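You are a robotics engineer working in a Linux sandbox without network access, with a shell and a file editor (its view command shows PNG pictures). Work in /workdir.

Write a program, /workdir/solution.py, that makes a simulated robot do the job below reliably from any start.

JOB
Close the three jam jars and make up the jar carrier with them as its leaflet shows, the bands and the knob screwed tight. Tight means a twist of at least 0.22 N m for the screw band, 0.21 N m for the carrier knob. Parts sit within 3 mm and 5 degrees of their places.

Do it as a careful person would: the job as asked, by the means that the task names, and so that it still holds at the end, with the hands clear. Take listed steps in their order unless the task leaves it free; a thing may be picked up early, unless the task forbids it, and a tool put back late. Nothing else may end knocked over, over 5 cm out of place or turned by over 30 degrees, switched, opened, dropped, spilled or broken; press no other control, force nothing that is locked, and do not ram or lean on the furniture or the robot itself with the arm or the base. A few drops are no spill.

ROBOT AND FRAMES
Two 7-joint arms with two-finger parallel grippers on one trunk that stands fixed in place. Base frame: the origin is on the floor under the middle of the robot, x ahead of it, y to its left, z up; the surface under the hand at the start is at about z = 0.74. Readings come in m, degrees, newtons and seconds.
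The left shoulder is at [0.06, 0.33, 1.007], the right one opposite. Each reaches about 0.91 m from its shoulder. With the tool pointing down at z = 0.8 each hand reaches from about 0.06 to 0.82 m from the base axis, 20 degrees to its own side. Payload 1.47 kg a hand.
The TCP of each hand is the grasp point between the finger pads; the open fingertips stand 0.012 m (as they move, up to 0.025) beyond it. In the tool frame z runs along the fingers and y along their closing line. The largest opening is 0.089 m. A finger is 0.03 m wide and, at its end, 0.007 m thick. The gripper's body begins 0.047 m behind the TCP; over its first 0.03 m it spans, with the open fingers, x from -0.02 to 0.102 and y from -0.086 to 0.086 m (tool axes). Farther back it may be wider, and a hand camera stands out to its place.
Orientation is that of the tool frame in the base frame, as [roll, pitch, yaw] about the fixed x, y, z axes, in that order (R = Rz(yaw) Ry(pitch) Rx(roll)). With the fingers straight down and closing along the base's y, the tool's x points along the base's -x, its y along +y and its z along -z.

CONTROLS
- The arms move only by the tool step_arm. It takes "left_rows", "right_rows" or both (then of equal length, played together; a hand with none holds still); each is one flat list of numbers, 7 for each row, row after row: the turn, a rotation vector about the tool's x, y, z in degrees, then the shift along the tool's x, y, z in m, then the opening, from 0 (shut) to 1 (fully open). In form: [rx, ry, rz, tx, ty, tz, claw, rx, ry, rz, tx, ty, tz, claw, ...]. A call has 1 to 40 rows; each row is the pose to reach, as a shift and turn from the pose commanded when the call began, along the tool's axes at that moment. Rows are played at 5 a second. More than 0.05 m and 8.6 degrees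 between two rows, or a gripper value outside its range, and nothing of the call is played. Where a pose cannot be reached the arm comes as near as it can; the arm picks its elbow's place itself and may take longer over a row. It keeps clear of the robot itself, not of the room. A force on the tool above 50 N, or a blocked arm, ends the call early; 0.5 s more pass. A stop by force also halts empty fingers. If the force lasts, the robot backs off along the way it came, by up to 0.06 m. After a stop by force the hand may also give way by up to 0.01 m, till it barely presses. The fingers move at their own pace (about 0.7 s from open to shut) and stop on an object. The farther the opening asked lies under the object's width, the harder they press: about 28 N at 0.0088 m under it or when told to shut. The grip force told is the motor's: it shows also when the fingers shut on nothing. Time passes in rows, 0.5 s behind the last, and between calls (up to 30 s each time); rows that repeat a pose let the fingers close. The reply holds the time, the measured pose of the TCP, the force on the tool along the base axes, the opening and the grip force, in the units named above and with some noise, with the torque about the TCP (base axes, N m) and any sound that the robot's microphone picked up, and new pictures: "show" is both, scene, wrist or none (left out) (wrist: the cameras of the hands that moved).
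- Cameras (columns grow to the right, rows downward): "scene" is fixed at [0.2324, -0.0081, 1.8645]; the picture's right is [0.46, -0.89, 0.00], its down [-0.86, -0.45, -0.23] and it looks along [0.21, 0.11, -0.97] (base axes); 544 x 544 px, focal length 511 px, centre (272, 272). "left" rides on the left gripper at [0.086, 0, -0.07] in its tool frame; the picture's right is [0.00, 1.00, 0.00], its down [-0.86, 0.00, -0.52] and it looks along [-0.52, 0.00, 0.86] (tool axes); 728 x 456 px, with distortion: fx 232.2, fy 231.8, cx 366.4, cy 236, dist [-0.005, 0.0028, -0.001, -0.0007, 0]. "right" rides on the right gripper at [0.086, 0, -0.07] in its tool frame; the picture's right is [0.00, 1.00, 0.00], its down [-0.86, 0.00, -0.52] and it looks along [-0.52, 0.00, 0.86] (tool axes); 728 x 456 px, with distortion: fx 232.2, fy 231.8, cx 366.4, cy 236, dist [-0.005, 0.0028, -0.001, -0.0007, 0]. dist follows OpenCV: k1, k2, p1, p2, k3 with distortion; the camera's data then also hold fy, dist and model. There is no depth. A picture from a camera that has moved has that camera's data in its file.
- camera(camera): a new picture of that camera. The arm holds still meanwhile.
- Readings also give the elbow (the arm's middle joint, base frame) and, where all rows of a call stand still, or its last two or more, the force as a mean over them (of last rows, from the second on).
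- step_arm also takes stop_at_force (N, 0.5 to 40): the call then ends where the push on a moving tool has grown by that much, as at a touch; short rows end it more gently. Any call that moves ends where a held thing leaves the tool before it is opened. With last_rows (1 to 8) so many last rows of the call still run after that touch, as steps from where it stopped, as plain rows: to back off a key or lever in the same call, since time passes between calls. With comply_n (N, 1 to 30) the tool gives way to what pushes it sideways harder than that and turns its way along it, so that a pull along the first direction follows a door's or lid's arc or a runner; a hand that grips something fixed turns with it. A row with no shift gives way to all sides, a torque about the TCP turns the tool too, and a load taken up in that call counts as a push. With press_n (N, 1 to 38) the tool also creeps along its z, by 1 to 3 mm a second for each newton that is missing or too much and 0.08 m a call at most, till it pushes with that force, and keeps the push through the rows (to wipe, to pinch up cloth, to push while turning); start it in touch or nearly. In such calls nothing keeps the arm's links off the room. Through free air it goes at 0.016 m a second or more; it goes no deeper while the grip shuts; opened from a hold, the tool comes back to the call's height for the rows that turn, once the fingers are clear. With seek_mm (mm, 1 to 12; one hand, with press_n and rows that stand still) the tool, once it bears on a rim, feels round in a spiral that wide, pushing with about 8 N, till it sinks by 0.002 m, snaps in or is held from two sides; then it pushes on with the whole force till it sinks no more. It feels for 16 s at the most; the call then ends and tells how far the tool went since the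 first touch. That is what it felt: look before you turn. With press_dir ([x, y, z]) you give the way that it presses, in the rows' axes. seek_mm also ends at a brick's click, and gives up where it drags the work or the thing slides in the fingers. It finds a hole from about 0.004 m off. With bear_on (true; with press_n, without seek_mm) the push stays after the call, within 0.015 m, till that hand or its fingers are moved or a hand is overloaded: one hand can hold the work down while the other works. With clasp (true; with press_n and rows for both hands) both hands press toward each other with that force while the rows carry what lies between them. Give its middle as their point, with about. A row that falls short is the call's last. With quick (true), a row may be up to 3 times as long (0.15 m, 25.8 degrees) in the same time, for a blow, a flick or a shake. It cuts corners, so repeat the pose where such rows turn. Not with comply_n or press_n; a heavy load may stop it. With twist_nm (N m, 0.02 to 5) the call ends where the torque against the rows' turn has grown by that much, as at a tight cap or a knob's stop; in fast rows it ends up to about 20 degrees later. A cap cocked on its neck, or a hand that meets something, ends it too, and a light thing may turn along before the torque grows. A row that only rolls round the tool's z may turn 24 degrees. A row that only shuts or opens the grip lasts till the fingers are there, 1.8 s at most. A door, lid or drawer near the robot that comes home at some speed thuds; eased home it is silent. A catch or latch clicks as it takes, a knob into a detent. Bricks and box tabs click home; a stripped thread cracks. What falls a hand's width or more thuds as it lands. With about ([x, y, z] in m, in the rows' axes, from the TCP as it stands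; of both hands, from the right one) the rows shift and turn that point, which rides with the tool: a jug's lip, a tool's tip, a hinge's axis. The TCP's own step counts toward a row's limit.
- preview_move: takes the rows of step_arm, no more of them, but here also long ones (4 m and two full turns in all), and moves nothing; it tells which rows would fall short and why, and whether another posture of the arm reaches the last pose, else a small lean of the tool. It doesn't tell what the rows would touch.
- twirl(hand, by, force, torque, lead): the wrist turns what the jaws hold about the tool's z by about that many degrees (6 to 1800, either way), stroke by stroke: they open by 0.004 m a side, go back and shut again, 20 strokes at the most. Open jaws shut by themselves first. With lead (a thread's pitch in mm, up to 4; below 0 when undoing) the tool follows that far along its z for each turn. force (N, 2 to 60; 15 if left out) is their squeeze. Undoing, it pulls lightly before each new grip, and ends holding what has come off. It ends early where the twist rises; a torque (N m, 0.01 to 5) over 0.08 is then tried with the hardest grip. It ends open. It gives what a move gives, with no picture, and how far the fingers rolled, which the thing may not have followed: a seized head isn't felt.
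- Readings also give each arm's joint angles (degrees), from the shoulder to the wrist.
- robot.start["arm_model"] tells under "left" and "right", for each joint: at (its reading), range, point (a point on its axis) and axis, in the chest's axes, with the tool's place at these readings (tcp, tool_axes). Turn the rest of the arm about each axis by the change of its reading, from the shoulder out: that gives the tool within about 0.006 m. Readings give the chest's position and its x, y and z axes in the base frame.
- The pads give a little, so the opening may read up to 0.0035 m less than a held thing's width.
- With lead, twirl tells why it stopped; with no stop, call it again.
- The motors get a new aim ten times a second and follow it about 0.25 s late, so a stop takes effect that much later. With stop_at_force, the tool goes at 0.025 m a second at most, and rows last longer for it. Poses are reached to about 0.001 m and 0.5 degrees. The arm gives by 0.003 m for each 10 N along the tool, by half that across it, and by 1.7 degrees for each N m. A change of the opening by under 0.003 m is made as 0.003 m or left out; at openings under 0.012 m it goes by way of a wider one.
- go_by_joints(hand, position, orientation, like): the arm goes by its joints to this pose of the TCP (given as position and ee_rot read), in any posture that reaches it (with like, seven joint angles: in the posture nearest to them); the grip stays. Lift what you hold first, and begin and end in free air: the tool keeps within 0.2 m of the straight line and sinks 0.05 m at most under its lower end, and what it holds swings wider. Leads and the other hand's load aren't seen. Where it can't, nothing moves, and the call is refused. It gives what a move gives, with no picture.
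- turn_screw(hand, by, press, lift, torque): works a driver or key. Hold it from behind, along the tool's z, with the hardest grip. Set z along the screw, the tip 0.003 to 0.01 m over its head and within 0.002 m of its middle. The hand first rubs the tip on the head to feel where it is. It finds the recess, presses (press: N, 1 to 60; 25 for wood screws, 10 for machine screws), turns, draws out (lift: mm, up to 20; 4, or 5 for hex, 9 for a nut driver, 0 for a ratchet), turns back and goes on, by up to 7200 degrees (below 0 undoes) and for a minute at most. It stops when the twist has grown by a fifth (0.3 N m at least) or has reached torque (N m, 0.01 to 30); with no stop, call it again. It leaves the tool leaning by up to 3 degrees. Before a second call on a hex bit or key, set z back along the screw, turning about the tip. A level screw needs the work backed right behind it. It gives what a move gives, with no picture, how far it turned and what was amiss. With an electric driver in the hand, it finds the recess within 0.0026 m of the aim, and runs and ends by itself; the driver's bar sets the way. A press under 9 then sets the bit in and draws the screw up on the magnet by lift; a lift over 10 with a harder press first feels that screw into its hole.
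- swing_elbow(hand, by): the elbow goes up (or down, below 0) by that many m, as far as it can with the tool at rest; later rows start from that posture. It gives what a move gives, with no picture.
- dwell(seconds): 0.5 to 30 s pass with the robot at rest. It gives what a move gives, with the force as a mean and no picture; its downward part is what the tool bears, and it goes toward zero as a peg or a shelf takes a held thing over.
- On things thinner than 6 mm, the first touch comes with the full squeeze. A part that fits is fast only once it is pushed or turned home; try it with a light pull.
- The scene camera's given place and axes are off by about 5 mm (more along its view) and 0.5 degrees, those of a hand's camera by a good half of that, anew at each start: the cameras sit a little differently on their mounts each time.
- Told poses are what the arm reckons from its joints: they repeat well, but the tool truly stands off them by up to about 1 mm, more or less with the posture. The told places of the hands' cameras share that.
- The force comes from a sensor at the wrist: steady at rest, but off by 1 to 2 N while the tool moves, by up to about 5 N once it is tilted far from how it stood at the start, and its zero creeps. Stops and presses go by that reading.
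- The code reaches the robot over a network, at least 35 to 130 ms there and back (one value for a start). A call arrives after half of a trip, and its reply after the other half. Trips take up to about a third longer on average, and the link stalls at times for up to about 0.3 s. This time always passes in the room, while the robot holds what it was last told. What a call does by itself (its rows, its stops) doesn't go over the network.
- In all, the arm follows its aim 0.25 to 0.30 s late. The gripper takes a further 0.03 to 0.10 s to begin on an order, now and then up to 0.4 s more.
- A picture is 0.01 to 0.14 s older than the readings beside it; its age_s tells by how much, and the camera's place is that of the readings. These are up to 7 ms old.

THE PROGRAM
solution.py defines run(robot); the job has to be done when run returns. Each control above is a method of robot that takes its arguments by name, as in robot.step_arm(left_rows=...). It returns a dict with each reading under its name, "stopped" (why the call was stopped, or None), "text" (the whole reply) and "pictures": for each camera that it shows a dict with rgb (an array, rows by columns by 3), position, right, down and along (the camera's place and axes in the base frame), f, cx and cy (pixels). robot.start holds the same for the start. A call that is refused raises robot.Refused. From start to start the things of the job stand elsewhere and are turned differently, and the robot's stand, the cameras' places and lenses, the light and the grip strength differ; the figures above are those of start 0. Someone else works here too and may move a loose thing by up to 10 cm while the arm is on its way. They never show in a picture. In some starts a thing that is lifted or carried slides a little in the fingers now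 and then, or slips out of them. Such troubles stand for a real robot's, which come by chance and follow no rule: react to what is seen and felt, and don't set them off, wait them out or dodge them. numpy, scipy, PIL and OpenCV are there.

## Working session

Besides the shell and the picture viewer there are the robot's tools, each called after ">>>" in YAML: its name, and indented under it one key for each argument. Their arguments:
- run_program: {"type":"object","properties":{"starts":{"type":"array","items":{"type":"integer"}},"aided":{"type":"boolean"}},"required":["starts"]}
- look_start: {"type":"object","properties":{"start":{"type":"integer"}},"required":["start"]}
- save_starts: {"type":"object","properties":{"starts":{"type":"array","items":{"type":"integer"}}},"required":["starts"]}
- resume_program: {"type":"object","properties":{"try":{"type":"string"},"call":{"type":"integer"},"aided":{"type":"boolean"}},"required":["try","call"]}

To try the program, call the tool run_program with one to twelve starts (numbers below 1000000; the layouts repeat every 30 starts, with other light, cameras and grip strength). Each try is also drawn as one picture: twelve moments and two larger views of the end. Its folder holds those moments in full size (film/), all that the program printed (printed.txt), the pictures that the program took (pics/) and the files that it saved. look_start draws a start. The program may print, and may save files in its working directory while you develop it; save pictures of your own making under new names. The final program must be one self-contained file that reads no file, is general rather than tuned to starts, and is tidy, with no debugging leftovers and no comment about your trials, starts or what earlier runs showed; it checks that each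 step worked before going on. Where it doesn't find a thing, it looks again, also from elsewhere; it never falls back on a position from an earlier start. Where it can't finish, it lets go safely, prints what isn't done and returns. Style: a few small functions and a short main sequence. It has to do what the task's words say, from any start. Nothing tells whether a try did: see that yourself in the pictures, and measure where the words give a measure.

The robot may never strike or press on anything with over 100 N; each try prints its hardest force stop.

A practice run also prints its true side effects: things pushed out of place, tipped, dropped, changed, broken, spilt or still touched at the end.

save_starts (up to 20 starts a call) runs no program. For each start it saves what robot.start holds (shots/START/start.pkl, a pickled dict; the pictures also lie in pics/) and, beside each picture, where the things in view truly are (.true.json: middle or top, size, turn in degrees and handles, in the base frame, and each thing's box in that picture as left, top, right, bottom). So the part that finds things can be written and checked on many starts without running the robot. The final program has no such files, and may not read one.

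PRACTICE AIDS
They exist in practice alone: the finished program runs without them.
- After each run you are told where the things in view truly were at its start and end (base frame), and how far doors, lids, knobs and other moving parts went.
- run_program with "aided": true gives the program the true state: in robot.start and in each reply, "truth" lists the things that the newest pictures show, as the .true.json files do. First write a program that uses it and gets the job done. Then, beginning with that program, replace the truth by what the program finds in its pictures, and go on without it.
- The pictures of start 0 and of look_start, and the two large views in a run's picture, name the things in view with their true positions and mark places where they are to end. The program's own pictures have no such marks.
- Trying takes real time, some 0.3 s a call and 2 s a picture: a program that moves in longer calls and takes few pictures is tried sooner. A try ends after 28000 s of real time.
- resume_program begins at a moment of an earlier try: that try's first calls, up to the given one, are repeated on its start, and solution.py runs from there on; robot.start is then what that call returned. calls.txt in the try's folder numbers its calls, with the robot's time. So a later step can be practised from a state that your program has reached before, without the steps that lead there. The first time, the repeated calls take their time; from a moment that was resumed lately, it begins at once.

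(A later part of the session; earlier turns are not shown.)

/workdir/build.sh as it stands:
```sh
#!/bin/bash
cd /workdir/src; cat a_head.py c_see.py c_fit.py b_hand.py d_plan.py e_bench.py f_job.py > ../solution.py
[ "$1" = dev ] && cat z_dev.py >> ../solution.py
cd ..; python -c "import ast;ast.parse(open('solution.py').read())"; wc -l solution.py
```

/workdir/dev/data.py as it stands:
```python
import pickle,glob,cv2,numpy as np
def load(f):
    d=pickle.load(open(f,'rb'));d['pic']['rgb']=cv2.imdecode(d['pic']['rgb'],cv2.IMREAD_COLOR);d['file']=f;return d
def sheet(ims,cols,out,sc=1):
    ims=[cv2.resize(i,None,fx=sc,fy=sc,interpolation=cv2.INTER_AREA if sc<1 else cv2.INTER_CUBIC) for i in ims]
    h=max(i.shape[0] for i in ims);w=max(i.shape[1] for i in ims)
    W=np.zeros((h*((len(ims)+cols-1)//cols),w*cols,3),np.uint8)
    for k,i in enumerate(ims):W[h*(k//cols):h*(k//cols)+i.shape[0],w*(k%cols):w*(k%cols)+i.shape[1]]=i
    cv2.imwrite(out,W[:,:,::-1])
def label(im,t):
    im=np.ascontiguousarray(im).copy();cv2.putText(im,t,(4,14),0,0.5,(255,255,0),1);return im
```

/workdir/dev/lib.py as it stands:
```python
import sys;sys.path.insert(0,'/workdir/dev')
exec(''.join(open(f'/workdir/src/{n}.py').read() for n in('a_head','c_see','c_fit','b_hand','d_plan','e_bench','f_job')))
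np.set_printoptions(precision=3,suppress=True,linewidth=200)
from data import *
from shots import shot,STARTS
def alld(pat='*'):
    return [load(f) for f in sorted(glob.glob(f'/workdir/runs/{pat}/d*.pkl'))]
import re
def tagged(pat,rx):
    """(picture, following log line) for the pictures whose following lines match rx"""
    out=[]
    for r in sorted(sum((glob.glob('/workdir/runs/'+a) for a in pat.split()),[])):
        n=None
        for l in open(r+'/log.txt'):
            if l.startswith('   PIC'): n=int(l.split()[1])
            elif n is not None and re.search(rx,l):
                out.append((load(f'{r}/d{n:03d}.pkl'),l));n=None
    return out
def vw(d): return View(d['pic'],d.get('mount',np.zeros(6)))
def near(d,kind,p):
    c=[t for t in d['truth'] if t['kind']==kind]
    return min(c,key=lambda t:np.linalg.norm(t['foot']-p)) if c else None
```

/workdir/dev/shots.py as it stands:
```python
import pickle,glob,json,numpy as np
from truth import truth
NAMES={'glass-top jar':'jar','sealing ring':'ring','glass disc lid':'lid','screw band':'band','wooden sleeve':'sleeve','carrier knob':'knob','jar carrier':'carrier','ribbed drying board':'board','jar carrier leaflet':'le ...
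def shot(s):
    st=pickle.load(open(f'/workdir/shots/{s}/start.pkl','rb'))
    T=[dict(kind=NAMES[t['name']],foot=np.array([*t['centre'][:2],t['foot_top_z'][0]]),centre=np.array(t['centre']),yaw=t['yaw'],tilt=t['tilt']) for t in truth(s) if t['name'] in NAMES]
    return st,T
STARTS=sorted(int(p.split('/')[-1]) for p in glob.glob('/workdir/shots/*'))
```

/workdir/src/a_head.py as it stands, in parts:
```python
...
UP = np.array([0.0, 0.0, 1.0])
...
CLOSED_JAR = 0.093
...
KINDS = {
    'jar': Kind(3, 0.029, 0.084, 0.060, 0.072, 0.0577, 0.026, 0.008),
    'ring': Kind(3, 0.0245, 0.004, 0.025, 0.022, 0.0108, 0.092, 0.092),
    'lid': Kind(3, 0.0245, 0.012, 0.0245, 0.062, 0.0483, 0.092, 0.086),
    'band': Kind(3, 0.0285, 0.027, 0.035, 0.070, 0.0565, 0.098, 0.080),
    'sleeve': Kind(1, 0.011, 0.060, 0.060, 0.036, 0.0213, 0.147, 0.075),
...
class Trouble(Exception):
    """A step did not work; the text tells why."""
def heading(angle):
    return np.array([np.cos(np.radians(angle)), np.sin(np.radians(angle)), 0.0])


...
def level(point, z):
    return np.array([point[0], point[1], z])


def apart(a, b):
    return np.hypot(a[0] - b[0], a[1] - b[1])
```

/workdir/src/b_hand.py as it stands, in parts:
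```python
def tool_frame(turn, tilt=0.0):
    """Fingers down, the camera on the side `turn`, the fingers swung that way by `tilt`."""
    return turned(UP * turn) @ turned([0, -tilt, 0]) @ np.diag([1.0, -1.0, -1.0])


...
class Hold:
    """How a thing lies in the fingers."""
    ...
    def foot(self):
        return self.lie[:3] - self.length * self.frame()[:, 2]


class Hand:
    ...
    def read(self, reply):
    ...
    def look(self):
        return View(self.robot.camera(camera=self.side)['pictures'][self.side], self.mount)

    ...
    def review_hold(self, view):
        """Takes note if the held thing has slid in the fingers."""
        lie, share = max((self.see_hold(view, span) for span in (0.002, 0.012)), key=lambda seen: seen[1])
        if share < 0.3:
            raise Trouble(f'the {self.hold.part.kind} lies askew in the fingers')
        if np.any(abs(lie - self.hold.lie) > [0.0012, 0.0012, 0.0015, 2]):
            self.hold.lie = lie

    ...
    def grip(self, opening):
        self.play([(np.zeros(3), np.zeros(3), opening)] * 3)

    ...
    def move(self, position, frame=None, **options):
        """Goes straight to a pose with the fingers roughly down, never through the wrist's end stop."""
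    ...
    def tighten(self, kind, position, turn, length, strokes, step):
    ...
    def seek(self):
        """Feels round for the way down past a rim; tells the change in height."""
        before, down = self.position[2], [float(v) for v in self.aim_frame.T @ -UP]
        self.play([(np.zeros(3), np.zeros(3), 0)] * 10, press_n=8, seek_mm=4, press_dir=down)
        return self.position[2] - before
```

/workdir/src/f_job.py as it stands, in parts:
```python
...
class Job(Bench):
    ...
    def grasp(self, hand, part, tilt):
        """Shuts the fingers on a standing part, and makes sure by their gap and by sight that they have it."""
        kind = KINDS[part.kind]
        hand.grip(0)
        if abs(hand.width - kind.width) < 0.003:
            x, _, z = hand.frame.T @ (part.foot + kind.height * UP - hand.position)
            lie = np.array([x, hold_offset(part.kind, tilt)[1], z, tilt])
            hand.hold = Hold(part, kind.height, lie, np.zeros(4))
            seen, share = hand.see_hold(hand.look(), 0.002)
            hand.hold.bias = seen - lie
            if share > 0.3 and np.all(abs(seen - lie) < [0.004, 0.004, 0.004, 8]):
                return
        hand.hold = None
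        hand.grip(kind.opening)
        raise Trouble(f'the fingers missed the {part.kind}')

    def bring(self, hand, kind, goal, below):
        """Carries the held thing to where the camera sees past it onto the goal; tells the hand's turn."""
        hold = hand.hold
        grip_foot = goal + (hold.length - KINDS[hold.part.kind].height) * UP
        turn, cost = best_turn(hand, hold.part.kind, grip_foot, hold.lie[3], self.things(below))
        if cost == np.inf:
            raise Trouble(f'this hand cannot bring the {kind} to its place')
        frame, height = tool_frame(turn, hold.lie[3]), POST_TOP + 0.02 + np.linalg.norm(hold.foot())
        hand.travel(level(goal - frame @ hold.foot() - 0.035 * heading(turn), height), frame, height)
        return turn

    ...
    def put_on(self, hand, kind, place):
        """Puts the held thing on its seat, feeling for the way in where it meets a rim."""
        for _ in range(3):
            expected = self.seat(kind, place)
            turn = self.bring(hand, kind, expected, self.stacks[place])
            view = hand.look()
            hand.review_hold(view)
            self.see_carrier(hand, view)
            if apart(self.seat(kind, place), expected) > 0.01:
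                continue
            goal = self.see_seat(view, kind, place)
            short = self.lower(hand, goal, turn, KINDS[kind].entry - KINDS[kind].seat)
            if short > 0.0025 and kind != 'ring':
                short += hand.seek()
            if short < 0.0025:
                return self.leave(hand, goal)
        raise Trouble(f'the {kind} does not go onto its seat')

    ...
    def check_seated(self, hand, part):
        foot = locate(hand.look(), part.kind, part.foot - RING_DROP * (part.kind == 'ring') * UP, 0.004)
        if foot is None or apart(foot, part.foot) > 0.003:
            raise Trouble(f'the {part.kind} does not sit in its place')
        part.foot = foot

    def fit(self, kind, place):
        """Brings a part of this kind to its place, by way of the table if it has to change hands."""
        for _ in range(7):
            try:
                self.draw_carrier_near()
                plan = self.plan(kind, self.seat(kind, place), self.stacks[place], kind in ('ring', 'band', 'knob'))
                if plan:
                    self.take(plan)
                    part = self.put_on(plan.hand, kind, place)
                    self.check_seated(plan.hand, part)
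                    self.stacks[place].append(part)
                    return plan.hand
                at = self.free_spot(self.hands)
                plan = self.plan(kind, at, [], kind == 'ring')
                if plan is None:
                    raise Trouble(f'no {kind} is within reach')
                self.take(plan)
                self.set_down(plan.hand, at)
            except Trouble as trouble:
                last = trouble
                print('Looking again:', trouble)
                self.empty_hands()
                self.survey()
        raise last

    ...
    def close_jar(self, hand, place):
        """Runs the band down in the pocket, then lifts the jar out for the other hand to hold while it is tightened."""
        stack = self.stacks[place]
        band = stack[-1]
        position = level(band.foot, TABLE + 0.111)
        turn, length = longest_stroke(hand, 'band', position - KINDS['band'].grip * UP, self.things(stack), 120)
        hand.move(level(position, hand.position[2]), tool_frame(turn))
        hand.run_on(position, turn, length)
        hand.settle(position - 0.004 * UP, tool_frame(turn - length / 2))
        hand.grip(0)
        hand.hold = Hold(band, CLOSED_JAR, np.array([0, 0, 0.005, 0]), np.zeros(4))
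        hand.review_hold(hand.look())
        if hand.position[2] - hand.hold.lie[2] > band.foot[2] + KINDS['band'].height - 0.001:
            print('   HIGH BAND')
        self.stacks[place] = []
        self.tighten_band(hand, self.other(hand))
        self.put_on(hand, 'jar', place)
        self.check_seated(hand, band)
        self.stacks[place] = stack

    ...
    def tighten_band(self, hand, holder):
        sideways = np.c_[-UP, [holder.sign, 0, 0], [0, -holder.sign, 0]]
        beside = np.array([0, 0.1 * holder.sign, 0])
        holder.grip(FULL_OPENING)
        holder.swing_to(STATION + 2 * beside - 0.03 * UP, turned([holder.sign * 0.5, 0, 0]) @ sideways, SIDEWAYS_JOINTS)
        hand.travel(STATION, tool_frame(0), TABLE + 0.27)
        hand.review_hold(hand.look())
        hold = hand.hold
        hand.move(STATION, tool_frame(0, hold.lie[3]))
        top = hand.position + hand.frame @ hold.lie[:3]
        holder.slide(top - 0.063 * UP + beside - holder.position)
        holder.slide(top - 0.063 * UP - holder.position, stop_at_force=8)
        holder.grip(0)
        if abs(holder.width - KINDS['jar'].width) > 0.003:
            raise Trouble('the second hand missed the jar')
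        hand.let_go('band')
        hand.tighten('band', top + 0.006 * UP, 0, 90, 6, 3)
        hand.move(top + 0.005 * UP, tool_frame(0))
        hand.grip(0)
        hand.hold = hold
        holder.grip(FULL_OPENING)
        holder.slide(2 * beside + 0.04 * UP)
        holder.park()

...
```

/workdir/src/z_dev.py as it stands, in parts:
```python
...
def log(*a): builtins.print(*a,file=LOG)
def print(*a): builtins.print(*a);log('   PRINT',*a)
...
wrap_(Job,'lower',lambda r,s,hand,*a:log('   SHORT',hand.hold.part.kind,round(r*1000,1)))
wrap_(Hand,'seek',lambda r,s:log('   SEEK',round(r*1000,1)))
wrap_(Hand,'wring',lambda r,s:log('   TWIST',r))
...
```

```bash
cd /workdir && awk '$1+0>=72 && $1+0<=100 || (/^   /&&p){p=1;print} $1+0>100{exit}' runs/020_start38/log.txt | cut -c1-170; echo ...; awk '$1+0>=632 && $1+0<=657 || (/^   /&&p){p=1;print} $1+0>657{exit}' runs/020_start38/log.txt | cut -c1-170
```

```text
72.5 r move<travel<calibrate [0.5016, 0.0766, 0.9401] [179.8, 0.0, 87.7] F [-0.3, -0.2, -0.1] T 0.0 w 0.0889 q 135 -60 
   PIC 13 calibrate<make_up
76.0 r move<travel<calibrate [0.5012, 0.0765, 1.01] [180.0, 0.1, 177.6] F [0.1, 0.0, -0.1] T 0.0 w 0.0889 q 149 -143 
   PIC 14 calibrate<make_up
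   MOUNT [-0.39 -0.78  1.34 -0.21  0.11 -0.1 ]
   PIC 15 calibrate<make_up
   LOC carrier see_carrier<calibrate<make_up [0.5102 0.082  0.74  ] share 0.86 moved [-1.8 -4. ] ERR [ 0.2 -1.   0. ] 0
   CARRIER [0.5102 0.082  0.74  ] -33.7 share 0.58 -0.7
   PLAN jar [0.4546 0.0545 0.748 ] ('left', array([0.512, 0.334, 0.74 ]), 0, np.int64(0))
81.0 r swing_to<park<take [0.2797, -0.58, 1.0497] [-180.0, -0.1, -0.1] F [0.0, 0.1, 0.1] T 0.0 w 0.0889 q -1 -48 
83.8 l move<travel<take [0.512, 0.3335, 0.9503] [-179.8, -0.2, -0.1] F [-0.6, 0.2, -0.5] T -0.01 w 0.0719 q 30 -2 
85.8 l move<travel<take [0.5118, 0.3341, 0.9235] [-179.8, -0.1, -0.1] F [-0.3, -0.2, 0.0] T -0.01 w 0.0719 q 30 -1 
   PIC 16 take<fit
   LOC jar spot<take<fit [0.5095 0.3315 0.74  ] share 1.00 moved [-3.3 -0.2] ERR [0.5 0.5 0. ] 0
87.3 l move<settle<take [0.5089, 0.3314, 0.8636] [180.0, 0.1, -0.1] F [-0.1, 0.2, -0.2] T 0.0 w 0.0719 q 30 2 
   PIC 17 take<fit
   LOC jar take<fit<make_up [0.5093 0.3313 0.74  ] share 0.92 moved [-0.1 -0.2] ERR [0.3 0.3 0. ] 0
91.0 l move<take<fit [0.5089, 0.331, 0.8002] [180.0, 0.1, -0.1] F [-0.3, 0.1, -0.1] T 0.0 w 0.0719 q 30 8 
92.5 l grip<grasp<take [0.5091, 0.3312, 0.8003] [180.0, 0.0, -0.1] F [-0.2, -0.3, 0.0] T -0.01 w 0.0576 q 30 8 
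   PIC 18 grasp<take
   HOLD jar grasp<take 0.002 [-0.  -0.2  0.1  0. ] share 0.88 TRUE (array([-0.5,  0.2,  0. ]), 0)
94.6 l move<travel<bring [0.5091, 0.3317, 0.9676] [180.0, 0.0, -0.1] F [-0.4, -0.1, -2.5] T 0.0 w 0.0576 q 31 -2 
99.4 l move<travel<bring [0.4863, 0.0722, 0.9679] [-179.9, -0.2, -149.8] F [-0.3, -0.3, -2.4] T -0.01 w 0.0576 q 48 -114 
   PIC 19 put_on<fit
   HOLD jar review_hold<put_on 0.002 [-0.1  0.2 -0.   0.3] share 0.73 TRUE (array([-0.1,  0. ,  0.6]), 0)
   HOLD jar review_hold<put_on 0.012 [-0.1  0.2 -0.   0.3] share 0.73 TRUE (array([-0.1,  0. ,  0.6]), 0)
   LOC carrier see_carrier<put_on<fit [0.5102 0.0829 0.74  ] share 0.67 moved [-0.1  0.9] ERR [ 0.2 -0.1  0. ] 0
   CARRIER [0.5102 0.0829 0.74  ] -33.1 share 0.49 -0.1
...
633.3 l stroke<run_on<close_jar [0.5634, 0.0492, 0.8508] [180.0, -0.2, -91.3] F [-1.1, 0.2, 3.4] T 0.03 w 0.0563 q 48 -42 
634.7 l grip<let_go<run_on [0.5632, 0.0494, 0.8489] [180.0, -0.2, -91.8] F [-1.4, -0.3, 0.1] T 0.0 w 0.0669 q 48 -43 
637.3 l move<settle<close_jar [0.5634, 0.049, 0.8465] [-179.9, 0.0, -31.8] F [-0.9, 0.0, -0.1] T 0.01 w 0.0669 q 36 12 
638.7 l grip<close_jar<make_up [0.5635, 0.049, 0.8467] [-179.9, 0.0, -31.8] F [-1.1, -0.1, -0.1] T 0.01 w 0.0563 q 36 12 
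   PIC 75 close_jar<make_up
   HOLD band review_hold<close_jar 0.002 [-0.7 -0.3 -1.5  0.1] share 0.75 TRUE (array([-0.4,  0.3, -1.8]), 0)
   HOLD band review_hold<close_jar 0.012 [-0.7 -0.4 -1.5  0.1] share 0.75 TRUE (array([-0.4,  0.3, -1.8]), 0)
640.2 r grip<tighten_band<close_jar [0.2804, -0.5801, 1.0498] [-180.0, 0.1, -0.2] F [-0.8, -0.7, 0.2] T -0.01 w 0.0889 q -1 -48 
642.9 r swing_to<tighten_band<close_jar [0.5005, -0.1995, 1.0699] [174.4, 89.4, -95.5] F [-1.6, -1.0, 0.7] T -0.24 w 0.0889 q -3 48 
644.8 l move<travel<tighten_band [0.5629, 0.0489, 1.0104] [-179.9, 0.0, -31.8] F [-1.0, -0.1, -3.1] T 0.01 w 0.0563 q 40 7 
646.6 l move<travel<tighten_band [0.4999, 0.0004, 1.1] [-179.9, 0.0, 0.1] F [-1.2, 0.0, -2.8] T 0.02 w 0.0563 q 38 44 
   PIC 76 tighten_band<close_jar
   HOLD band review_hold<tighten_band 0.002 [ 0.2 -0.  -2.   0.1] share 0.73 TRUE (array([ 0.1,  0.4, -2.5]), 0)
   HOLD band review_hold<tighten_band 0.012 [ 0.2 -0.  -2.   0.1] share 0.72 TRUE (array([ 0.1,  0.4, -2.5]), 0)
648.1 l move<tighten_band<close_jar [0.4998, 0.0002, 1.1002] [-179.9, 0.0, 0.0] F [-1.2, 0.0, -3.0] T 0.01 w 0.0563 q 38 44 
649.7 r slide<tighten_band<close_jar [0.4997, -0.0996, 1.0344] [179.8, 89.4, -90.2] F [-1.7, -1.3, 0.7] T -0.25 w 0.0889 q 4 43 
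654.6 r slide<tighten_band<close_jar [0.4998, 0.0002, 1.0342] [-179.7, 89.3, -89.7] F [-1.4, -1.0, 0.5] T -0.2 w 0.0889 q 11 43 
656.2 r grip<tighten_band<close_jar [0.4999, 0.0001, 1.0341] [179.4, 89.3, -90.6] F [-1.4, -1.1, 0.8] T -0.22 w 0.0572 q 11 43 
```

```bash
cd /workdir && for r in runs/020_start38 runs/020_start40 runs/020_start34; do grep -A12 "swing_to<park<tighten_band" $r/log.txt | grep -E "move<travel<bring|move<lower|SHORT" | cut -c1-140; done; awk '$1+0>=709 && $1+0<=725 || (/^   /&&p){p=1;print} $1+0>725{exit}' runs/020_start38/log.txt | cut -c1-250; cat > t.py <<'E'
import sys;sys.path.insert(0,'dev')
from lib import *
for n in(76,77):
  d=load(f'runs/020_start38/d0{n}.pkl');print(d['position'],[(t['kind'],t['foot'],t['tilt']) for t in d['truth'] if apart(t['foot'],d['position'])<0.02])
E
python t.py
```

```text
529.9 l move<travel<bring [0.4669, 0.0874, 1.0031] [-180.0, -0.3, -109.7] F [-0.8, -0.4, -0.3] T 0.01 w 0.0563 q 41 -80 
531.5 l move<lower<put_on [0.4546, 0.0544, 1.0036] [-179.9, -1.5, -109.9] F [-0.5, -0.1, -0.1] T 0.01 w 0.0563 q 43 -76 
535.3 l move<lower<put_on [0.4558, 0.0548, 0.8504] [179.9, -1.5, -109.9] F [-1.0, 0.5, 0.1] T 0.02 w 0.0563 q 44 -66 stopped in row 3 (left 
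   SHORT band -1.7
707.7 l move<travel<bring [0.5312, 0.0673, 1.0037] [180.0, 0.0, -29.7] F [-1.2, -0.5, -0.2] T 0.01 w 0.0568 q 38 6 
709.3 l move<lower<put_on [0.5629, 0.0481, 1.0035] [-179.8, -0.7, -29.7] F [-1.3, -0.1, -0.4] T 0.0 w 0.0568 q 37 9 
713.2 l move<lower<put_on [0.5635, 0.0483, 0.8512] [-179.8, -0.7, -29.7] F [-1.2, 0.2, 0.1] T 0.01 w 0.0568 q 34 13 stopped in row 3 (left h
   SHORT band -0.7
875.3 l move<travel<bring [0.4912, 0.1174, 1.0047] [179.8, 0.2, 50.0] F [-0.7, 0.0, -0.3] T 0.0 w 0.0563 q 26 76 
876.9 l move<lower<put_on [0.5135, 0.1455, 1.0046] [-179.8, -0.4, 50.1] F [-0.9, -0.3, -0.3] T 0.0 w 0.0563 q 24 74 
880.6 l move<lower<put_on [0.5142, 0.1449, 0.8487] [-180.0, -0.4, 50.0] F [-1.2, -0.2, -0.2] T 0.01 w 0.0563 q 26 79 stopped in row 2 (left 
   SHORT band -1.0
583.9 l move<travel<bring [0.5619, -0.0029, 1.002] [179.8, -0.3, -29.5] F [-0.7, 0.4, -0.2] T 0.04 w 0.0567 q 44 16 
585.7 l move<lower<put_on [0.5929, -0.0216, 1.0019] [179.8, -0.2, -29.9] F [-0.8, 0.9, -0.7] T 0.02 w 0.0567 q 41 16 
591.9 l move<lower<put_on [0.5934, -0.0229, 0.8519] [179.9, -0.5, -29.9] F [-0.4, 1.0, -0.2] T 0.02 w 0.0567 q 38 20 stopped in row 3 (left 
   SHORT band 0.5
786.9 l move<travel<bring [0.5258, 0.0533, 1.0031] [-179.7, 0.4, -139.6] F [-0.8, 0.2, 0.2] T -0.01 w 0.0564 q 66 -93 
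788.7 l move<lower<put_on [0.4972, 0.0299, 1.003] [-180.0, -1.7, -139.8] F [-0.7, 0.2, 0.0] T 0.01 w 0.0564 q 68 -91 
792.5 l move<lower<put_on [0.4985, 0.0295, 0.8524] [-180.0, -1.7, -139.8] F [-0.7, 0.5, -0.2] T 0.0 w 0.0564 q 58 -84 stopped in row 3 (left
   SHORT band -0.8
986.4 l move<travel<bring [0.5584, 0.0724, 1.005] [179.8, 0.1, 20.1] F [-1.4, 0.3, -0.3] T 0.0 w 0.0567 q 44 57 
988.1 l move<lower<put_on [0.5908, 0.0852, 1.0049] [-180.0, -0.4, 20.0] F [-1.0, 0.8, -0.6] T 0.0 w 0.0567 q 42 56 
992.0 l move<lower<put_on [0.5917, 0.0844, 0.8488] [179.7, -0.5, 20.0] F [-1.8, 0.8, -1.0] T 0.0 w 0.0567 q 38 61 stopped in row 3 (left han
   SHORT band 0.3
579.0 r move<travel<bring [0.6742, -0.0545, 1.0071] [-179.6, -1.5, 0.3] F [0.1, -0.1, 0.2] T -0.02 w 0.0563 q 22 30 
581.0 r move<lower<put_on [0.7064, -0.0544, 1.0075] [-177.8, -6.7, 0.2] F [0.3, 0.1, -0.1] T -0.01 w 0.0563 q 21 28 
586.4 r move<lower<put_on [0.707, -0.0552, 0.8481] [-179.8, -1.7, -0.2] F [0.1, -0.4, 2.6] T 0.0 w 0.0563 q 19 30 
   SHORT band -0.8
816.6 l move<travel<bring [0.62, 0.0022, 1.002] [-179.9, -1.1, -119.8] F [0.1, 0.2, 0.1] T 0.0 w 0.0563 q 30 -81 
818.6 l move<lower<put_on [0.601, -0.0285, 1.0022] [179.8, -2.0, -119.8] F [0.0, 0.1, 0.0] T 0.0 w 0.0563 q 31 -78 
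822.7 l move<lower<put_on [0.6018, -0.0292, 0.8518] [-179.9, -2.1, -119.8] F [-0.5, 0.9, 3.0] T -0.01 w 0.0563 q 29 -76 
   SHORT band -1.2
1039.0 l move<travel<bring [0.6469, 0.0315, 1.001] [-179.8, -1.2, 30.4] F [0.2, 0.0, -0.3] T 0.0 w 0.056 q 9 60 
1041.7 l move<lower<put_on [0.6781, 0.0491, 1.0012] [178.5, -2.1, 30.3] F [0.0, -0.1, -0.4] T 0.0 w 0.056 q 9 57 
1045.8 l move<lower<put_on [0.6787, 0.0481, 0.8514] [179.7, -0.7, 30.2] F [0.3, 0.2, 2.8] T -0.01 w 0.056 q 8 58 
   SHORT band -0.4
709.3 l move<lower<put_on [0.5629, 0.0481, 1.0035] [-179.8, -0.7, -29.7] F [-1.3, -0.1, -0.4] T 0.0 w 0.0568 q 37 9 
711.1 l move<settle<lower [0.5621, 0.0487, 0.8758] [-179.8, -0.7, -29.7] F [-1.0, 0.1, -0.3] T 0.0 w 0.0568 q 36 13 
713.2 l move<lower<put_on [0.5635, 0.0483, 0.8512] [-179.8, -0.7, -29.7] F [-1.2, 0.2, 0.1] T 0.01 w 0.0568 q 34 13 stopped in row 3 (left hand): the force on the tool changed by as much as was asked; the commanded pose now lies on the row's line, as
   SHORT band -0.7
715.4 l grip<let_go<leave [0.5634, 0.0479, 0.8502] [-179.9, -0.7, -29.7] F [-0.9, -0.4, 0.1] T 0.01 w 0.066 q 34 14 
716.7 l move<leave<put_on [0.5631, 0.0478, 0.9153] [-179.9, -0.7, -29.7] F [-1.1, 0.1, -0.3] T 0.0 w 0.066 q 36 11 
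   PIC 78 check_seated<close_jar
   LOC band check_seated<close_jar<make_up [0.5639 0.048  0.814 ] share 0.80 moved [ 1.3 -0.8] ERR [0.9 0.  0. ] 0
   PLAN band [0.5146 0.1449 0.82  ] ('left', array([0.728, 0.27 , 0.74 ]), 0, np.int64(-40))
718.0 l move<travel<take [0.563, 0.0483, 0.9492] [-179.8, -0.8, -29.7] F [-1.1, -0.3, 0.0] T 0.0 w 0.07 q 37 10 
720.4 l move<travel<take [0.7277, 0.2695, 0.9488] [179.9, -0.1, -40.0] F [-0.9, 0.0, -0.4] T 0.0 w 0.07 q 28 -26 
724.7 l move<travel<take [0.7283, 0.2698, 0.8665] [179.9, -0.1, -40.0] F [-1.2, 0.0, 0.0] T 0.01 w 0.07 q 29 -24 
   PIC 79 take<fit
   LOC band spot<take<fit [0.7269 0.2666 0.74  ] share 1.00 moved [-0.   0.2] ERR [ 0.9  0.6 -0. ] 0
[0.5 0.  1.1] [('ring', array([0.5  , 0.001, 1.075]), 0), ('jar', array([0.5  , 0.   , 1.001]), 0), ('lid', array([0.499, 0.   , 1.079]), 0), ('band', array([0.5 , 0.  , 1.07]), 0)]
[0.531 0.067 1.004] [('ring', array([0.531, 0.068, 0.974]), 0), ('jar', array([0.531, 0.067, 0.9  ]), 0), ('lid', array([0.53 , 0.067, 0.978]), 0), ('band', array([0.531, 0.067, 0.966]), 0)]
```

```bash
cd /workdir && python - <<'E'
import re
p='src/f_job.py';s=open(p).read()
s=s.replace("""            hand.hold.bias = seen - lie
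            if share > 0.3 and""","""            hand.hold.bias = (seen - lie) * np.all(abs(seen - lie) < [0.002, 0.002, 0.002, 3])
            if share > 0.3 and""")
s=s.replace("level(goal - frame @ hold.foot() - 0.035 * heading(turn), height)","level(goal - frame @ hold.foot(), height)")
s=s.replace("""                short += hand.seek()
""","""                shift = hand.seek()
                short, goal = short + shift[2], level(goal + shift, goal[2])
""")
s=s.replace("apart(foot, part.foot) > 0.003:\n            raise Trouble(f'the {part.kind} does not sit","apart(foot, part.foot) > 0.005:\n            raise Trouble(f'the {part.kind} does not sit")
s=s.replace("""        hand.tighten('band', top + 0.006 * UP, 0, 90, 6, 3)
        hand.move(top + 0.005 * UP, tool_frame(0))
        hand.grip(0)
        hand.hold = hold
""","""        hand.tighten('band', top, 0, 90, 6, 3)
        hand.move(top, tool_frame(0))
        hand.grip(0)
        hand.hold = Hold(hold.part, CLOSED_JAR, np.array([0, 0, 0.004, 0]), np.zeros(4))
        hand.review_hold(hand.look())
""")
s=s.replace("""        if hand.position[2] - hand.hold.lie[2] > band.foot[2] + KINDS['band'].height - 0.001:
            print('   HIGH BAND')
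""","")
s=s.replace("""                    raise Trouble(f'no {kind} is within reach')""","""                    raise self.robot.Refused(f'no {kind} is within reach')""")
open(p,'w').write(s)
p='src/b_hand.py';s=open(p).read()
s=s.replace("tells the change in height.","tells how far the tool went.").replace("before, down = self.position[2],","before, down = self.position,").replace("return self.position[2] - before","return self.position - before")
open(p,'w').write(s)
p='src/z_dev.py';s=open(p).read()
s=s.replace("log('   SEEK',round(r*1000,1))","log('   SEEK',(r*1000).round(1))")
open(p,'w').write(s)
E
./build.sh dev
```

```text
1073 solution.py
```

>>> run_program:
  starts: [41,42,43,44,45,46,47,48,49,60]
  aided: true

```text
start 41: the program ran to its end; ended at 1044 s after 540 calls; force stops 0; side effects: none; picture: runs/021_start41/film.png
truly, at the start (base frame, m): jar carrier middle [0.561, 0.12, 0.813], turned -92.0 degrees; glass-top jar middle [0.53, 0.502, 0.782], turned 41.0 degrees; sealing ring middle [0.495, -0.108, 0.756], turned -87.0 degrees; glass disc lid middle [0.365, -0.061, 0.746], turned -84.0 degrees; glass-top jar middle [0.417, 0.296, 0.782], turned 163.0 degrees; sealing ring middle [0.499, -0.19, 0.756], turned -87.0 degrees; glass disc lid middle [0.718, -0.076, 0.746], turned -168.0 degrees; glass-top jar middle [0.42, 0.399, 0.782], turned 173.0 degrees; sealing ring middle [0.503, -0.272, 0.756], turned -87.0 degrees; glass disc lid middle [0.601, -0.035, 0.746], turned -79.0 degrees; wooden sleeve middle [0.771, -0.175, 0.77], turned 97.0 degrees; screw band middle [0.66, 0.293, 0.753], turned -179.0 degrees; screw band middle [0.725, 0.146, 0.753], turned -125.0 degrees; screw band middle [0.575,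 0.362, 0.753], turned -1.0 degrees; carrier knob middle [0.575, -0.21, 0.755], turned -6.0 degrees; ribbed drying board middle [0.499, -0.19, 0.747], turned -87.0 degrees
truly, at the end (base frame, m): jar carrier middle [0.561, 0.119, 0.813], turned -92.0 degrees; glass-top jar middle [0.596, 0.172, 0.79], turned 106.0 degrees; glass disc lid middle [0.596, 0.172, 0.832], turned 11.0 degrees; glass-top jar middle [0.499, 0.122, 0.79], turned -80.0 degrees; glass disc lid middle [0.591, 0.065, 0.832], turned 152.0 degrees; glass-top jar middle [0.591, 0.064, 0.79], turned 101.0 degrees; glass disc lid middle [0.499, 0.122, 0.832], turned 137.0 degrees; wooden sleeve middle [0.561, 0.119, 0.845], turned 97.0 degrees; screw band middle [0.499, 0.122, 0.827], turned 142.0 degrees; screw band middle [0.596, 0.172, 0.827], turned 127.0 degrees; screw band middle [0.591, 0.064, 0.827], turned 178.0 degrees; carrier knob middle [0.561, 0.119, 0.89], turned 16.0 degrees
The carrier is made up; the bands and the knob are tight.

start 42: the program ran to its end; ended at 1080 s after 541 calls; force stops 0; side effects: none; picture: runs/021_start42/film.png
truly, at the start (base frame, m): jar carrier middle [0.507, 0.111, 0.813], turned 11.0 degrees; glass-top jar middle [0.491, 0.325, 0.782], turned 63.0 degrees; sealing ring middle [0.433, -0.096, 0.756], turned -79.0 degrees; glass disc lid middle [0.842, -0.201, 0.746], turned -120.0 degrees; glass-top jar middle [0.698, 0.212, 0.782], turned -150.0 degrees; sealing ring middle [0.448, -0.177, 0.756], turned -79.0 degrees; glass disc lid middle [0.68, 0.121, 0.746], turned -85.0 degrees; glass-top jar middle [0.411, 0.505, 0.782], turned 69.0 degrees; sealing ring middle [0.463, -0.257, 0.756], turned -79.0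 degrees; glass disc lid middle [0.691, -0.193, 0.746], turned 52.0 degrees; wooden sleeve middle [0.576, -0.083, 0.77], turned -122.0 degrees; screw band middle [0.581, 0.299, 0.753], turned -2.0 degrees; screw band middle [0.591, 0.578, 0.753], turned 51.0 degrees; screw band middle [0.737, 0.446, 0.753], turned 140.0 degrees; carrier knob middle [0.531, -0.346, 0.755], turned -28.0 degrees; ribbed drying board middle [0.448, -0.177, 0.747], turned -79.0 degrees
truly, at the end (base frame, m): jar carrier middle [0.507, 0.111, 0.813], turned 11.0 degrees; glass-top jar middle [0.448, 0.13, 0.79], turned -104.0 degrees; glass disc lid middle [0.521, 0.049, 0.832], turned 32.0 degrees; glass-top jar middle [0.554, 0.152, 0.79], turned -79.0 degrees; glass disc lid middle [0.449, 0.13, 0.832], turned 149.0 degrees; glass-top jar middle [0.521, 0.049, 0.79], turned 58.0 degrees; glass disc lid middle [0.555, 0.152, 0.832], turned 103.0 degrees; wooden sleeve middle [0.507, 0.111, 0.845], turned -110.0 degrees; screw band middle [0.521, 0.049, 0.827], turned -127.0 degrees; screw band middle [0.448, 0.13, 0.827], turned 59.0 degrees; screw band middle [0.554, 0.152, 0.827], turned -43.0 degrees; carrier knob middle [0.507, 0.111, 0.89], turned 2.0 degrees
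The carrier is made up; the bands and the knob are tight.

start 43: the program ran to its end; ended at 1153 s after 584 calls; force stops 0; side effects: none; picture: runs/021_start43/film.png
truly, at the start (base frame, m): jar carrier middle [0.615, 0.094, 0.813], turned 178.0 degrees; glass-top jar middle [0.446, 0.149, 0.782], turned -95.0 degrees; sealing ring middle [0.512, -0.107, 0.756], turned -93.0 degrees; glass disc lid middle [0.708, -0.075, 0.746], turned -44.0 degrees; glass-top jar middle [0.505, 0.345, 0.782], turned 180.0 degrees; sealing ring middle [0.507, -0.189, 0.756], turned -93.0 degrees; glass disc lid middle [0.763, -0.293, 0.746], turned -65.0 degrees; glass-top jar middle [0.642, 0.341, 0.782], turned 167.0 degrees; sealing ring middle [0.503, -0.271, 0.756], turned -93.0 degrees; glass disc lid middle [0.738, -0.187, 0.746], turned -46.0 degrees; wooden sleeve middle [0.465, -0.369, 0.77], turned 175.0 degrees; screw band middle [0.589, 0.252, 0.753], turned 84.0 degrees; screw band middle [0.369, 0.359, 0.753], turned -160.0 degrees; screw band middle [0.478, 0.522, 0.753], turned -176.0 degrees; carrier knob middle [0.611, -0.09, 0.755], turned -88.0 degrees; ribbed drying board middle [0.507, -0.189, 0.747], turned -93.0 degrees
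truly, at the end (base frame, m): jar carrier middle [0.615, 0.094, 0.813], turned 178.0 degrees; glass-top jar middle [0.669, 0.06, 0.79], turned -68.0 degrees; glass disc lid middle [0.56, 0.064, 0.832], turned 71.0 degrees; glass-top jar middle [0.56, 0.064, 0.79], turned -7.0 degrees; glass disc lid middle [0.669, 0.061, 0.832], turned -38.0 degrees; glass-top jar middle [0.617, 0.156, 0.79], turned -17.0 degrees; glass disc lid middle [0.617, 0.156, 0.832], turned 108.0 degrees; wooden sleeve middle [0.615, 0.093, 0.845], turned -130.0 degrees; screw band middle [0.617, 0.156, 0.827], turned -69.0 degrees; screw band middle [0.669, 0.06, 0.827], turned 12.0 degrees; screw band middle [0.56, 0.064, 0.827], turned -172.0 degrees; carrier knob middle [0.615, 0.094, 0.89], turned -80.0 degrees
Looking again: the ring is no longer where it stood
The carrier is made up; the bands and the knob are tight.

start 44: the program ran to its end; ended at 1182 s after 578 calls; force stops 0; side effects: none; picture: runs/021_start44/film.png
truly, at the start (base frame, m): jar carrier middle [0.481, 0.154, 0.813], turned -88.0 degrees; glass-top jar middle [0.399, 0.39, 0.782], turned -143.0 degrees; sealing ring middle [0.369, -0.038, 0.756], turned -101.0 degrees; glass disc lid middle [0.661, -0.219, 0.746], turned 81.0 degrees; glass-top jar middle [0.551, 0.351, 0.782], turned 12.0 degrees; sealing ring middle [0.353, -0.119, 0.756], turned -101.0 degrees; glass disc lid middle [0.664, -0.027, 0.746], turned -130.0 degrees; glass-top jar middle [0.452, 0.58, 0.782], turned -124.0 degrees; sealing ring middle [0.338, -0.199, 0.756], turned -101.0 degrees; glass disc lid middle [0.576, -0.122, 0.746], turned 27.0 degrees; wooden sleeve middle [0.604, -0.257, 0.77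], turned 155.0 degrees; screw band middle [0.672, 0.063, 0.753], turned -74.0 degrees; screw band middle [0.633, 0.471, 0.753], turned -12.0 degrees; screw band middle [0.674, 0.335, 0.753], turned 0.0 degrees; carrier knob middle [0.491, -0.064, 0.755], turned 141.0 degrees; ribbed drying board middle [0.353, -0.119, 0.747], turned -101.0 degrees
truly, at the end (base frame, m): jar carrier middle [0.481, 0.154, 0.813], turned -88.0 degrees; glass-top jar middle [0.515, 0.1, 0.79], turned -2.0 degrees; glass disc lid middle [0.42, 0.15, 0.832], turned -14.0 degrees; glass-top jar middle [0.509, 0.208, 0.79], turned -64.0 degrees; glass disc lid middle [0.514, 0.1, 0.832], turned 100.0 degrees; glass-top jar middle [0.419, 0.15, 0.79], turned 165.0 degrees; glass disc lid middle [0.509, 0.208, 0.832], turned -52.0 degrees; wooden sleeve middle [0.481, 0.153, 0.845], turned -165.0 degrees; screw band middle [0.515, 0.1, 0.827], turned -26.0 degrees; screw band middle [0.419, 0.15, 0.827], turned 147.0 degrees; screw band middle [0.509, 0.208, 0.827], turned -11.0 degrees; carrier knob middle [0.481, 0.154, 0.89], turned 139.0 degrees
Looking again: the ring is no longer where it stood
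The carrier is made up; the bands and the knob are tight.

start 45: the program ran to its end; ended at 322 s after 174 calls; force stops 0; side effects: jc ring2 on the floor; picture: runs/021_start45/film.png
truly, at the start (base frame, m): jar carrier middle [0.458, -0.014, 0.813], turned 98.0 degrees; glass-top jar middle [0.645, 0.356, 0.782], turned -15.0 degrees; sealing ring middle [0.425, -0.193, 0.756], turned -103.0 degrees; glass disc lid middle [0.729, -0.175, 0.746], turned 158.0 degrees; glass-top jar middle [0.395, 0.264, 0.782], turned 133.0 degrees; sealing ring middle [0.406, -0.273, 0.756], turned -103.0 degrees; glass disc lid middle [0.615, -0.228, 0.746], turned 39.0 degrees; glass-top jar middle [0.631, 0.256, 0.782], turned 59.0 degrees; sealing ring middle [0.387, -0.352, 0.756], turned -103.0 degrees; glass disc lid middle [0.711, -0.396, 0.746], turned -162.0 degrees; wooden sleeve middle [0.68, 0.164, 0.77], turned 159.0 degrees; screw band middle [0.541, 0.161, 0.753], turned 85.0 degrees; screw band middle [0.634, 0.097, 0.753], turned 84.0 degrees; screw band middle [0.527, 0.303, 0.753], turned 10.0 degrees; carrier knob middle [0.672, -0.096, 0.755], turned 125.0 degrees; ribbed drying board middle [0.406, -0.273, 0.747], turned -103.0 degrees
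truly, at the end (base frame, m): jar carrier middle [0.441, 0.037, 0.813], turned 98.0 degrees; glass-top jar middle [0.404, 0.087, 0.79], turned 65.0 degrees; sealing ring middle [0.502, 0.045, 0.824], turned -49.0 degrees; glass disc lid middle [0.729, -0.175, 0.746], turned 158.0 degrees; glass-top jar middle [0.418, -0.02, 0.79], turned 34.0 degrees; sealing ring middle [0.403, 0.087, 0.824], turned -5.0 degrees; glass disc lid middle [0.615, -0.228, 0.746], turned 39.0 degrees; glass-top jar middle [0.502, 0.046, 0.79], turned 80.0 degrees; glass disc lid middle [0.711, -0.396, 0.746], turned -162.0 degrees; wooden sleeve middle [0.68, 0.164, 0.77], turned 159.0 degrees; screw band middle [0.541, 0.161, 0.753], turned 85.0 degrees; screw band middle [0.634, 0.097, 0.753], turned 84.0 degrees; screw band middle [0.527, 0.303, 0.753], turned 10.0 degrees; carrier knob middle [0.672, -0.096, 0.755], turned 125.0 degrees
Looking again: the ring slipped out of the fingers
Not finished: no ring is within reach

start 46: the program ran to its end; ended at 1165 s after 567 calls; force stops 0; side effects: none; picture: runs/021_start46/film.png
truly, at the start (base frame, m): jar carrier middle [0.509, 0.107, 0.813], turned -87.0 degrees; glass-top jar middle [0.34, 0.136, 0.782], turned -104.0 degrees; sealing ring middle [0.457, -0.073, 0.756], turned -97.0 degrees; glass disc lid middle [0.67, 0.113, 0.746], turned 143.0 degrees; glass-top jar middle [0.544, 0.394, 0.782], turned 42.0 degrees; sealing ring middle [0.447, -0.154, 0.756], turned -97.0 degrees; glass disc lid middle [0.335, -0.272, 0.746], turned 32.0 degrees; glass-top jar middle [0.36, 0.278, 0.782], turned 94.0 degrees; sealing ring middle [0.438, -0.235, 0.756], turned -97.0 degrees; glass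 disc lid middle [0.539, -0.306, 0.746], turned 155.0 degrees; wooden sleeve middle [0.657, -0.059, 0.77], turned 19.0 degrees; screw band middle [0.649, 0.283, 0.753], turned -147.0 degrees; screw band middle [0.692, 0.398, 0.753], turned -112.0 degrees; screw band middle [0.602, 0.512, 0.753], turned -96.0 degrees; carrier knob middle [0.327, -0.062, 0.755], turned -168.0 degrees; ribbed drying board middle [0.447, -0.154, 0.747], turned -97.0 degrees
truly, at the end (base frame, m): jar carrier middle [0.509, 0.107, 0.813], turned -87.0 degrees; glass-top jar middle [0.446, 0.103, 0.79], turned 24.0 degrees; glass disc lid middle [0.543, 0.054, 0.832], turned -138.0 degrees; glass-top jar middle [0.538, 0.162, 0.79], turned -157.0 degrees; glass disc lid middle [0.537, 0.162, 0.832], turned -178.0 degrees; glass-top jar middle [0.543, 0.054, 0.79], turned 124.0 degrees; glass disc lid middle [0.445, 0.103, 0.832], turned -146.0 degrees; wooden sleeve middle [0.509, 0.107, 0.845], turned 18.0 degrees; screw band middle [0.446, 0.103, 0.827], turned 176.0 degrees; screw band middle [0.538, 0.162, 0.827], turned 156.0 degrees; screw band middle [0.543, 0.054, 0.827], turned 107.0 degrees; carrier knob middle [0.509, 0.107, 0.89], turned -149.0 degrees
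The carrier is made up; the bands and the knob are tight.

start 47: the program ran to its end; ended at 212 s after 113 calls; force stops 0; side effects: jc band0 is still touched; picture: runs/021_start47/film.png
truly, at the start (base frame, m): jar carrier middle [0.637, 0.084, 0.813], turned -86.0 degrees; glass-top jar middle [0.599, 0.343, 0.782], turned -53.0 degrees; sealing ring middle [0.464, -0.075, 0.756], turned -95.0 degrees; glass disc lid middle [0.393, 0.031, 0.746], turned -141.0 degrees; glass-top jar middle [0.472, 0.391, 0.782], turned 56.0 degrees; sealing ring middle [0.456, -0.157, 0.756], turned -95.0 degrees; glass disc lid middle [0.554, -0.09, 0.746], turned 7.0 degrees; glass-top jar middle [0.476, 0.251, 0.782], turned -37.0 degrees; sealing ring middle [0.449, -0.238, 0.756], turned -95.0 degrees; glass disc lid middle [0.667, -0.095, 0.746], turned -125.0 degrees; wooden sleeve middle [0.803, -0.123, 0.77], turned 121.0 degrees; screw band middle [0.399, 0.145, 0.753], turned -77.0 degrees; screw band middle [0.69, 0.307, 0.753], turned 5.0 degrees; screw band middle [0.6, 0.612, 0.753], turned 163.0 degrees; carrier knob middle [0.549, -0.164, 0.755], turned -161.0 degrees; ribbed drying board middle [0.456, -0.157, 0.747], turned -95.0 degrees
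truly, at the end (base frame, m): jar carrier middle [0.637, 0.084, 0.813], turned -86.0 degrees; glass-top jar middle [0.575, 0.079, 0.79], turned 137.0 degrees; sealing ring middle [0.464, -0.075, 0.756], turned -95.0 degrees; glass disc lid middle [0.393, 0.031, 0.746], turned -141.0 degrees; glass-top jar middle [0.673, 0.033, 0.79], turned -4.0 degrees; sealing ring middle [0.456, -0.157, 0.756], turned -95.0 degrees; glass disc lid middle [0.554, -0.09, 0.746], turned 7.0 degrees; glass-top jar middle [0.514, 0.178, 0.769], turned 169.0 degrees; sealing ring middle [0.449, -0.238, 0.756], turned -95.0 degrees; glass disc lid middle [0.667, -0.095, 0.746], turned -125.0 degrees; wooden sleeve middle [0.803, -0.123, 0.77], turned 121.0 degrees; screw band middle [0.097, 0.019, 0.168], turned -78.0 degrees; screw band middle [0.69, 0.307, 0.753], turned 5.0 degrees; screw band middle [0.6, 0.612, 0.753], turned 163.0 degrees; carrier knob middle [0.549, -0.164, 0.755], turned -161.0 degrees
Looking again: the jar slipped out of the fingers
Not finished: no jar is within reach

start 48: the program ran to its end; ended at 665 s after 369 calls; force stops 0; side effects: none; picture: runs/021_start48/film.png
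truly, at the start (base frame, m): jar carrier middle [0.595, -0.051, 0.813], turned -87.0 degrees; glass-top jar middle [0.552, 0.122, 0.782], turned 105.0 degrees; sealing ring middle [0.552, -0.24, 0.756], turned -110.0 degrees; glass disc lid middle [0.436, -0.12, 0.746], turned 33.0 degrees; glass-top jar middle [0.388, 0.242, 0.782], turned 46.0 degrees; sealing ring middle [0.524, -0.317, 0.756], turned -110.0 degrees; glass disc lid middle [0.765, -0.376, 0.746], turned -16.0 degrees; glass-top jar middle [0.395, 0.369, 0.782], turned 32.0 degrees; sealing ring middle [0.496, -0.394, 0.756], turned -110.0 degrees; glass disc lid middle [0.379, -0.349, 0.746], turned 100.0 degrees; wooden sleeve middle [0.683, 0.148, 0.77], turned 0.0 degrees; screw band middle [0.515, 0.396, 0.753], turned -25.0 degrees; screw band middle [0.388, 0.131, 0.753], turned 74.0 degrees; screw band middle [0.621, 0.335, 0.753], turned -83.0 degrees; carrier knob middle [0.635, -0.213, 0.755], turned 36.0 degrees; ribbed drying board middle [0.524, -0.317, 0.747], turned -110.0 degrees
truly, at the end (base frame, m): jar carrier middle [0.595, -0.051, 0.813], turned -87.0 degrees; glass-top jar middle [0.624, 0.004, 0.79], turned 125.0 degrees; glass disc lid middle [0.532, -0.053, 0.832], turned -105.0 degrees; glass-top jar middle [0.629, -0.104, 0.79], turned 23.0 degrees; glass disc lid middle [0.628, -0.104, 0.832], turned 64.0 degrees; glass-top jar middle [0.532, -0.053, 0.79], turned -86.0 degrees; sealing ring middle [0.625, 0.004, 0.824], turned -56.0 degrees; glass disc lid middle [0.625, 0.005, 0.832], turned 131.0 degrees; wooden sleeve middle [0.683, 0.148, 0.77], turned 0.0 degrees; screw band middle [0.532, -0.053, 0.827], turned 85.0 degrees; screw band middle [0.629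, -0.104, 0.827], turned -74.0 degrees; screw band middle [0.621, 0.335, 0.753], turned -83.0 degrees; carrier knob middle [0.635, -0.213, 0.755], turned 36.0 degrees
Looking again: the ring slipped out of the fingers
Not finished: the band slipped out of the fingers

start 49: the program ran to its end; ended at 849 s after 435 calls; force stops 0; side effects: none; picture: runs/021_start49/film.png
truly, at the start (base frame, m): jar carrier middle [0.519, 0.044, 0.813], turned 180.0 degrees; glass-top jar middle [0.427, 0.424, 0.782], turned -68.0 degrees; sealing ring middle [0.456, -0.119, 0.756], turned -92.0 degrees; glass disc lid middle [0.539, -0.302, 0.746], turned 146.0 degrees; glass-top jar middle [0.355, 0.08, 0.782], turned 59.0 degrees; sealing ring middle [0.453, -0.201, 0.756], turned -92.0 degrees; glass disc lid middle [0.678, -0.045, 0.746], turned -150.0 degrees; glass-top jar middle [0.6, 0.525, 0.782], turned -25.0 degrees; sealing ring middle [0.451, -0.283, 0.756], turned -92.0 degrees; glass disc lid middle [0.336, -0.319, 0.746], turned 62.0 degrees; wooden sleeve middle [0.695, -0.264, 0.77], turned 165.0 degrees; screw band middle [0.321, 0.184, 0.753], turned -101.0 degrees; screw band middle [0.734, 0.426, 0.753], turned 10.0 degrees; screw band middle [0.455, 0.302, 0.753], turned -40.0 degrees; carrier knob middle [0.493, -0.398, 0.755], turned 19.0 degrees; ribbed drying board middle [0.453, -0.201, 0.747], turned -92.0 degrees
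truly, at the end (base frame, m): jar carrier middle [0.519, 0.044, 0.813], turned 180.0 degrees; glass-top jar middle [0.466, 0.013, 0.79], turned 134.0 degrees; sealing ring middle [0.465, 0.013, 0.824], turned -89.0 degrees; glass disc lid middle [0.583, -0.263, 0.746], turned -147.0 degrees; glass-top jar middle [0.573, 0.013, 0.79], turned 69.0 degrees; sealing ring middle [0.573, 0.013, 0.824], turned -41.0 degrees; glass disc lid middle [0.678, -0.045, 0.746], turned -150.0 degrees; glass-top jar middle [0.521, 0.108, 0.79], turned 45.0 degrees; sealing ring middle [0.52, 0.107, 0.824], turned -51.0 degrees; glass disc lid middle [0.521, 0.108, 0.832], turned 111.0 degrees; wooden sleeve middle [0.695, -0.264, 0.77], turned 165.0 degrees; screw band middle [0.321, 0.184, 0.753], turned -101.0 degrees; screw band middle [0.734, 0.426, 0.753], turned 10.0 degrees; screw band middle [0.455, 0.302, 0.753], turned -40.0 degrees; carrier knob middle [0.493, -0.398, 0.755], turned 19.0 degrees
Looking again: the jar is no longer where it stood
Looking again: the lid does not sit in its place
Looking again: the seat of the lid does not show
Looking again: the seat of the lid does not show
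Looking again: the lid slipped out of the fingers
Looking again: the lid is no longer where it stood
Looking again: the lid is no longer where it stood
Looking again: the lid is no longer where it stood
Not finished: the lid is no longer where it stood

start 60: the program ran to its end; ended at 325 s after 175 calls; force stops 0; side effects: none; picture: runs/021_start60/film.png
truly, at the start (base frame, m): jar carrier middle [0.5, 0.09, 0.813], turned -90.0 degrees; glass-top jar middle [0.508, 0.4, 0.782], turned -78.0 degrees; sealing ring middle [0.486, -0.15, 0.756], turned -74.0 degrees; glass disc lid middle [0.65, 0.142, 0.746], turned 21.0 degrees; glass-top jar middle [0.523, 0.245, 0.782], turned 69.0 degrees; sealing ring middle [0.508, -0.229, 0.756], turned -74.0 degrees; glass disc lid middle [0.335, 0.083, 0.746], turned 23.0 degrees; glass-top jar middle [0.352, 0.518, 0.782], turned 145.0 degrees; sealing ring middle [0.53, -0.308, 0.756], turned -74.0 degrees; glass disc lid middle [0.68, -0.134, 0.746], turned 153.0 degrees; wooden sleeve middle [0.711, -0.265, 0.77], turned 14.0 degrees; screw band middle [0.63, 0.279, 0.753], turned -92.0 degrees; screw band middle [0.339, 0.17, 0.753], turned -157.0 degrees; screw band middle [0.405, 0.266, 0.753], turned -57.0 degrees; carrier knob middle [0.315, -0.12, 0.755], turned -16.0 degrees; ribbed drying board middle [0.508, -0.229, 0.747], turned -74.0 degrees
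truly, at the end (base frame, m): jar carrier middle [0.5, 0.09, 0.813], turned -90.0 degrees; glass-top jar middle [0.438, 0.091, 0.79], turned 93.0 degrees; sealing ring middle [0.532, 0.145, 0.824], turned -40.0 degrees; glass disc lid middle [0.65, 0.142, 0.746], turned 21.0 degrees; glass-top jar middle [0.532, 0.145, 0.79], turned 138.0 degrees; sealing ring middle [0.692, -0.04, 0.764], turned 119.0 degrees; glass disc lid middle [0.335, 0.083, 0.746], turned 23.0 degrees; glass-top jar middle [0.531, 0.035, 0.79], turned 55.0 degrees; sealing ring middle [0.438, 0.091, 0.824], turned -114.0 degrees; glass disc lid middle [0.68, -0.134, 0.746], turned 153.0 degrees; wooden sleeve middle [0.711, -0.265, 0.77], turned 14.0 degrees; screw band middle [0.63, 0.279, 0.753], turned -92.0 degrees; screw band middle [0.339, 0.17, 0.753], turned -157.0 degrees; screw band middle [0.405, 0.266, 0.753], turned -57.0 degrees; carrier knob middle [0.315, -0.12, 0.755], turned -16.0 degrees
Looking again: the ring slipped out of the fingers
Not finished: no ring is within reach
```

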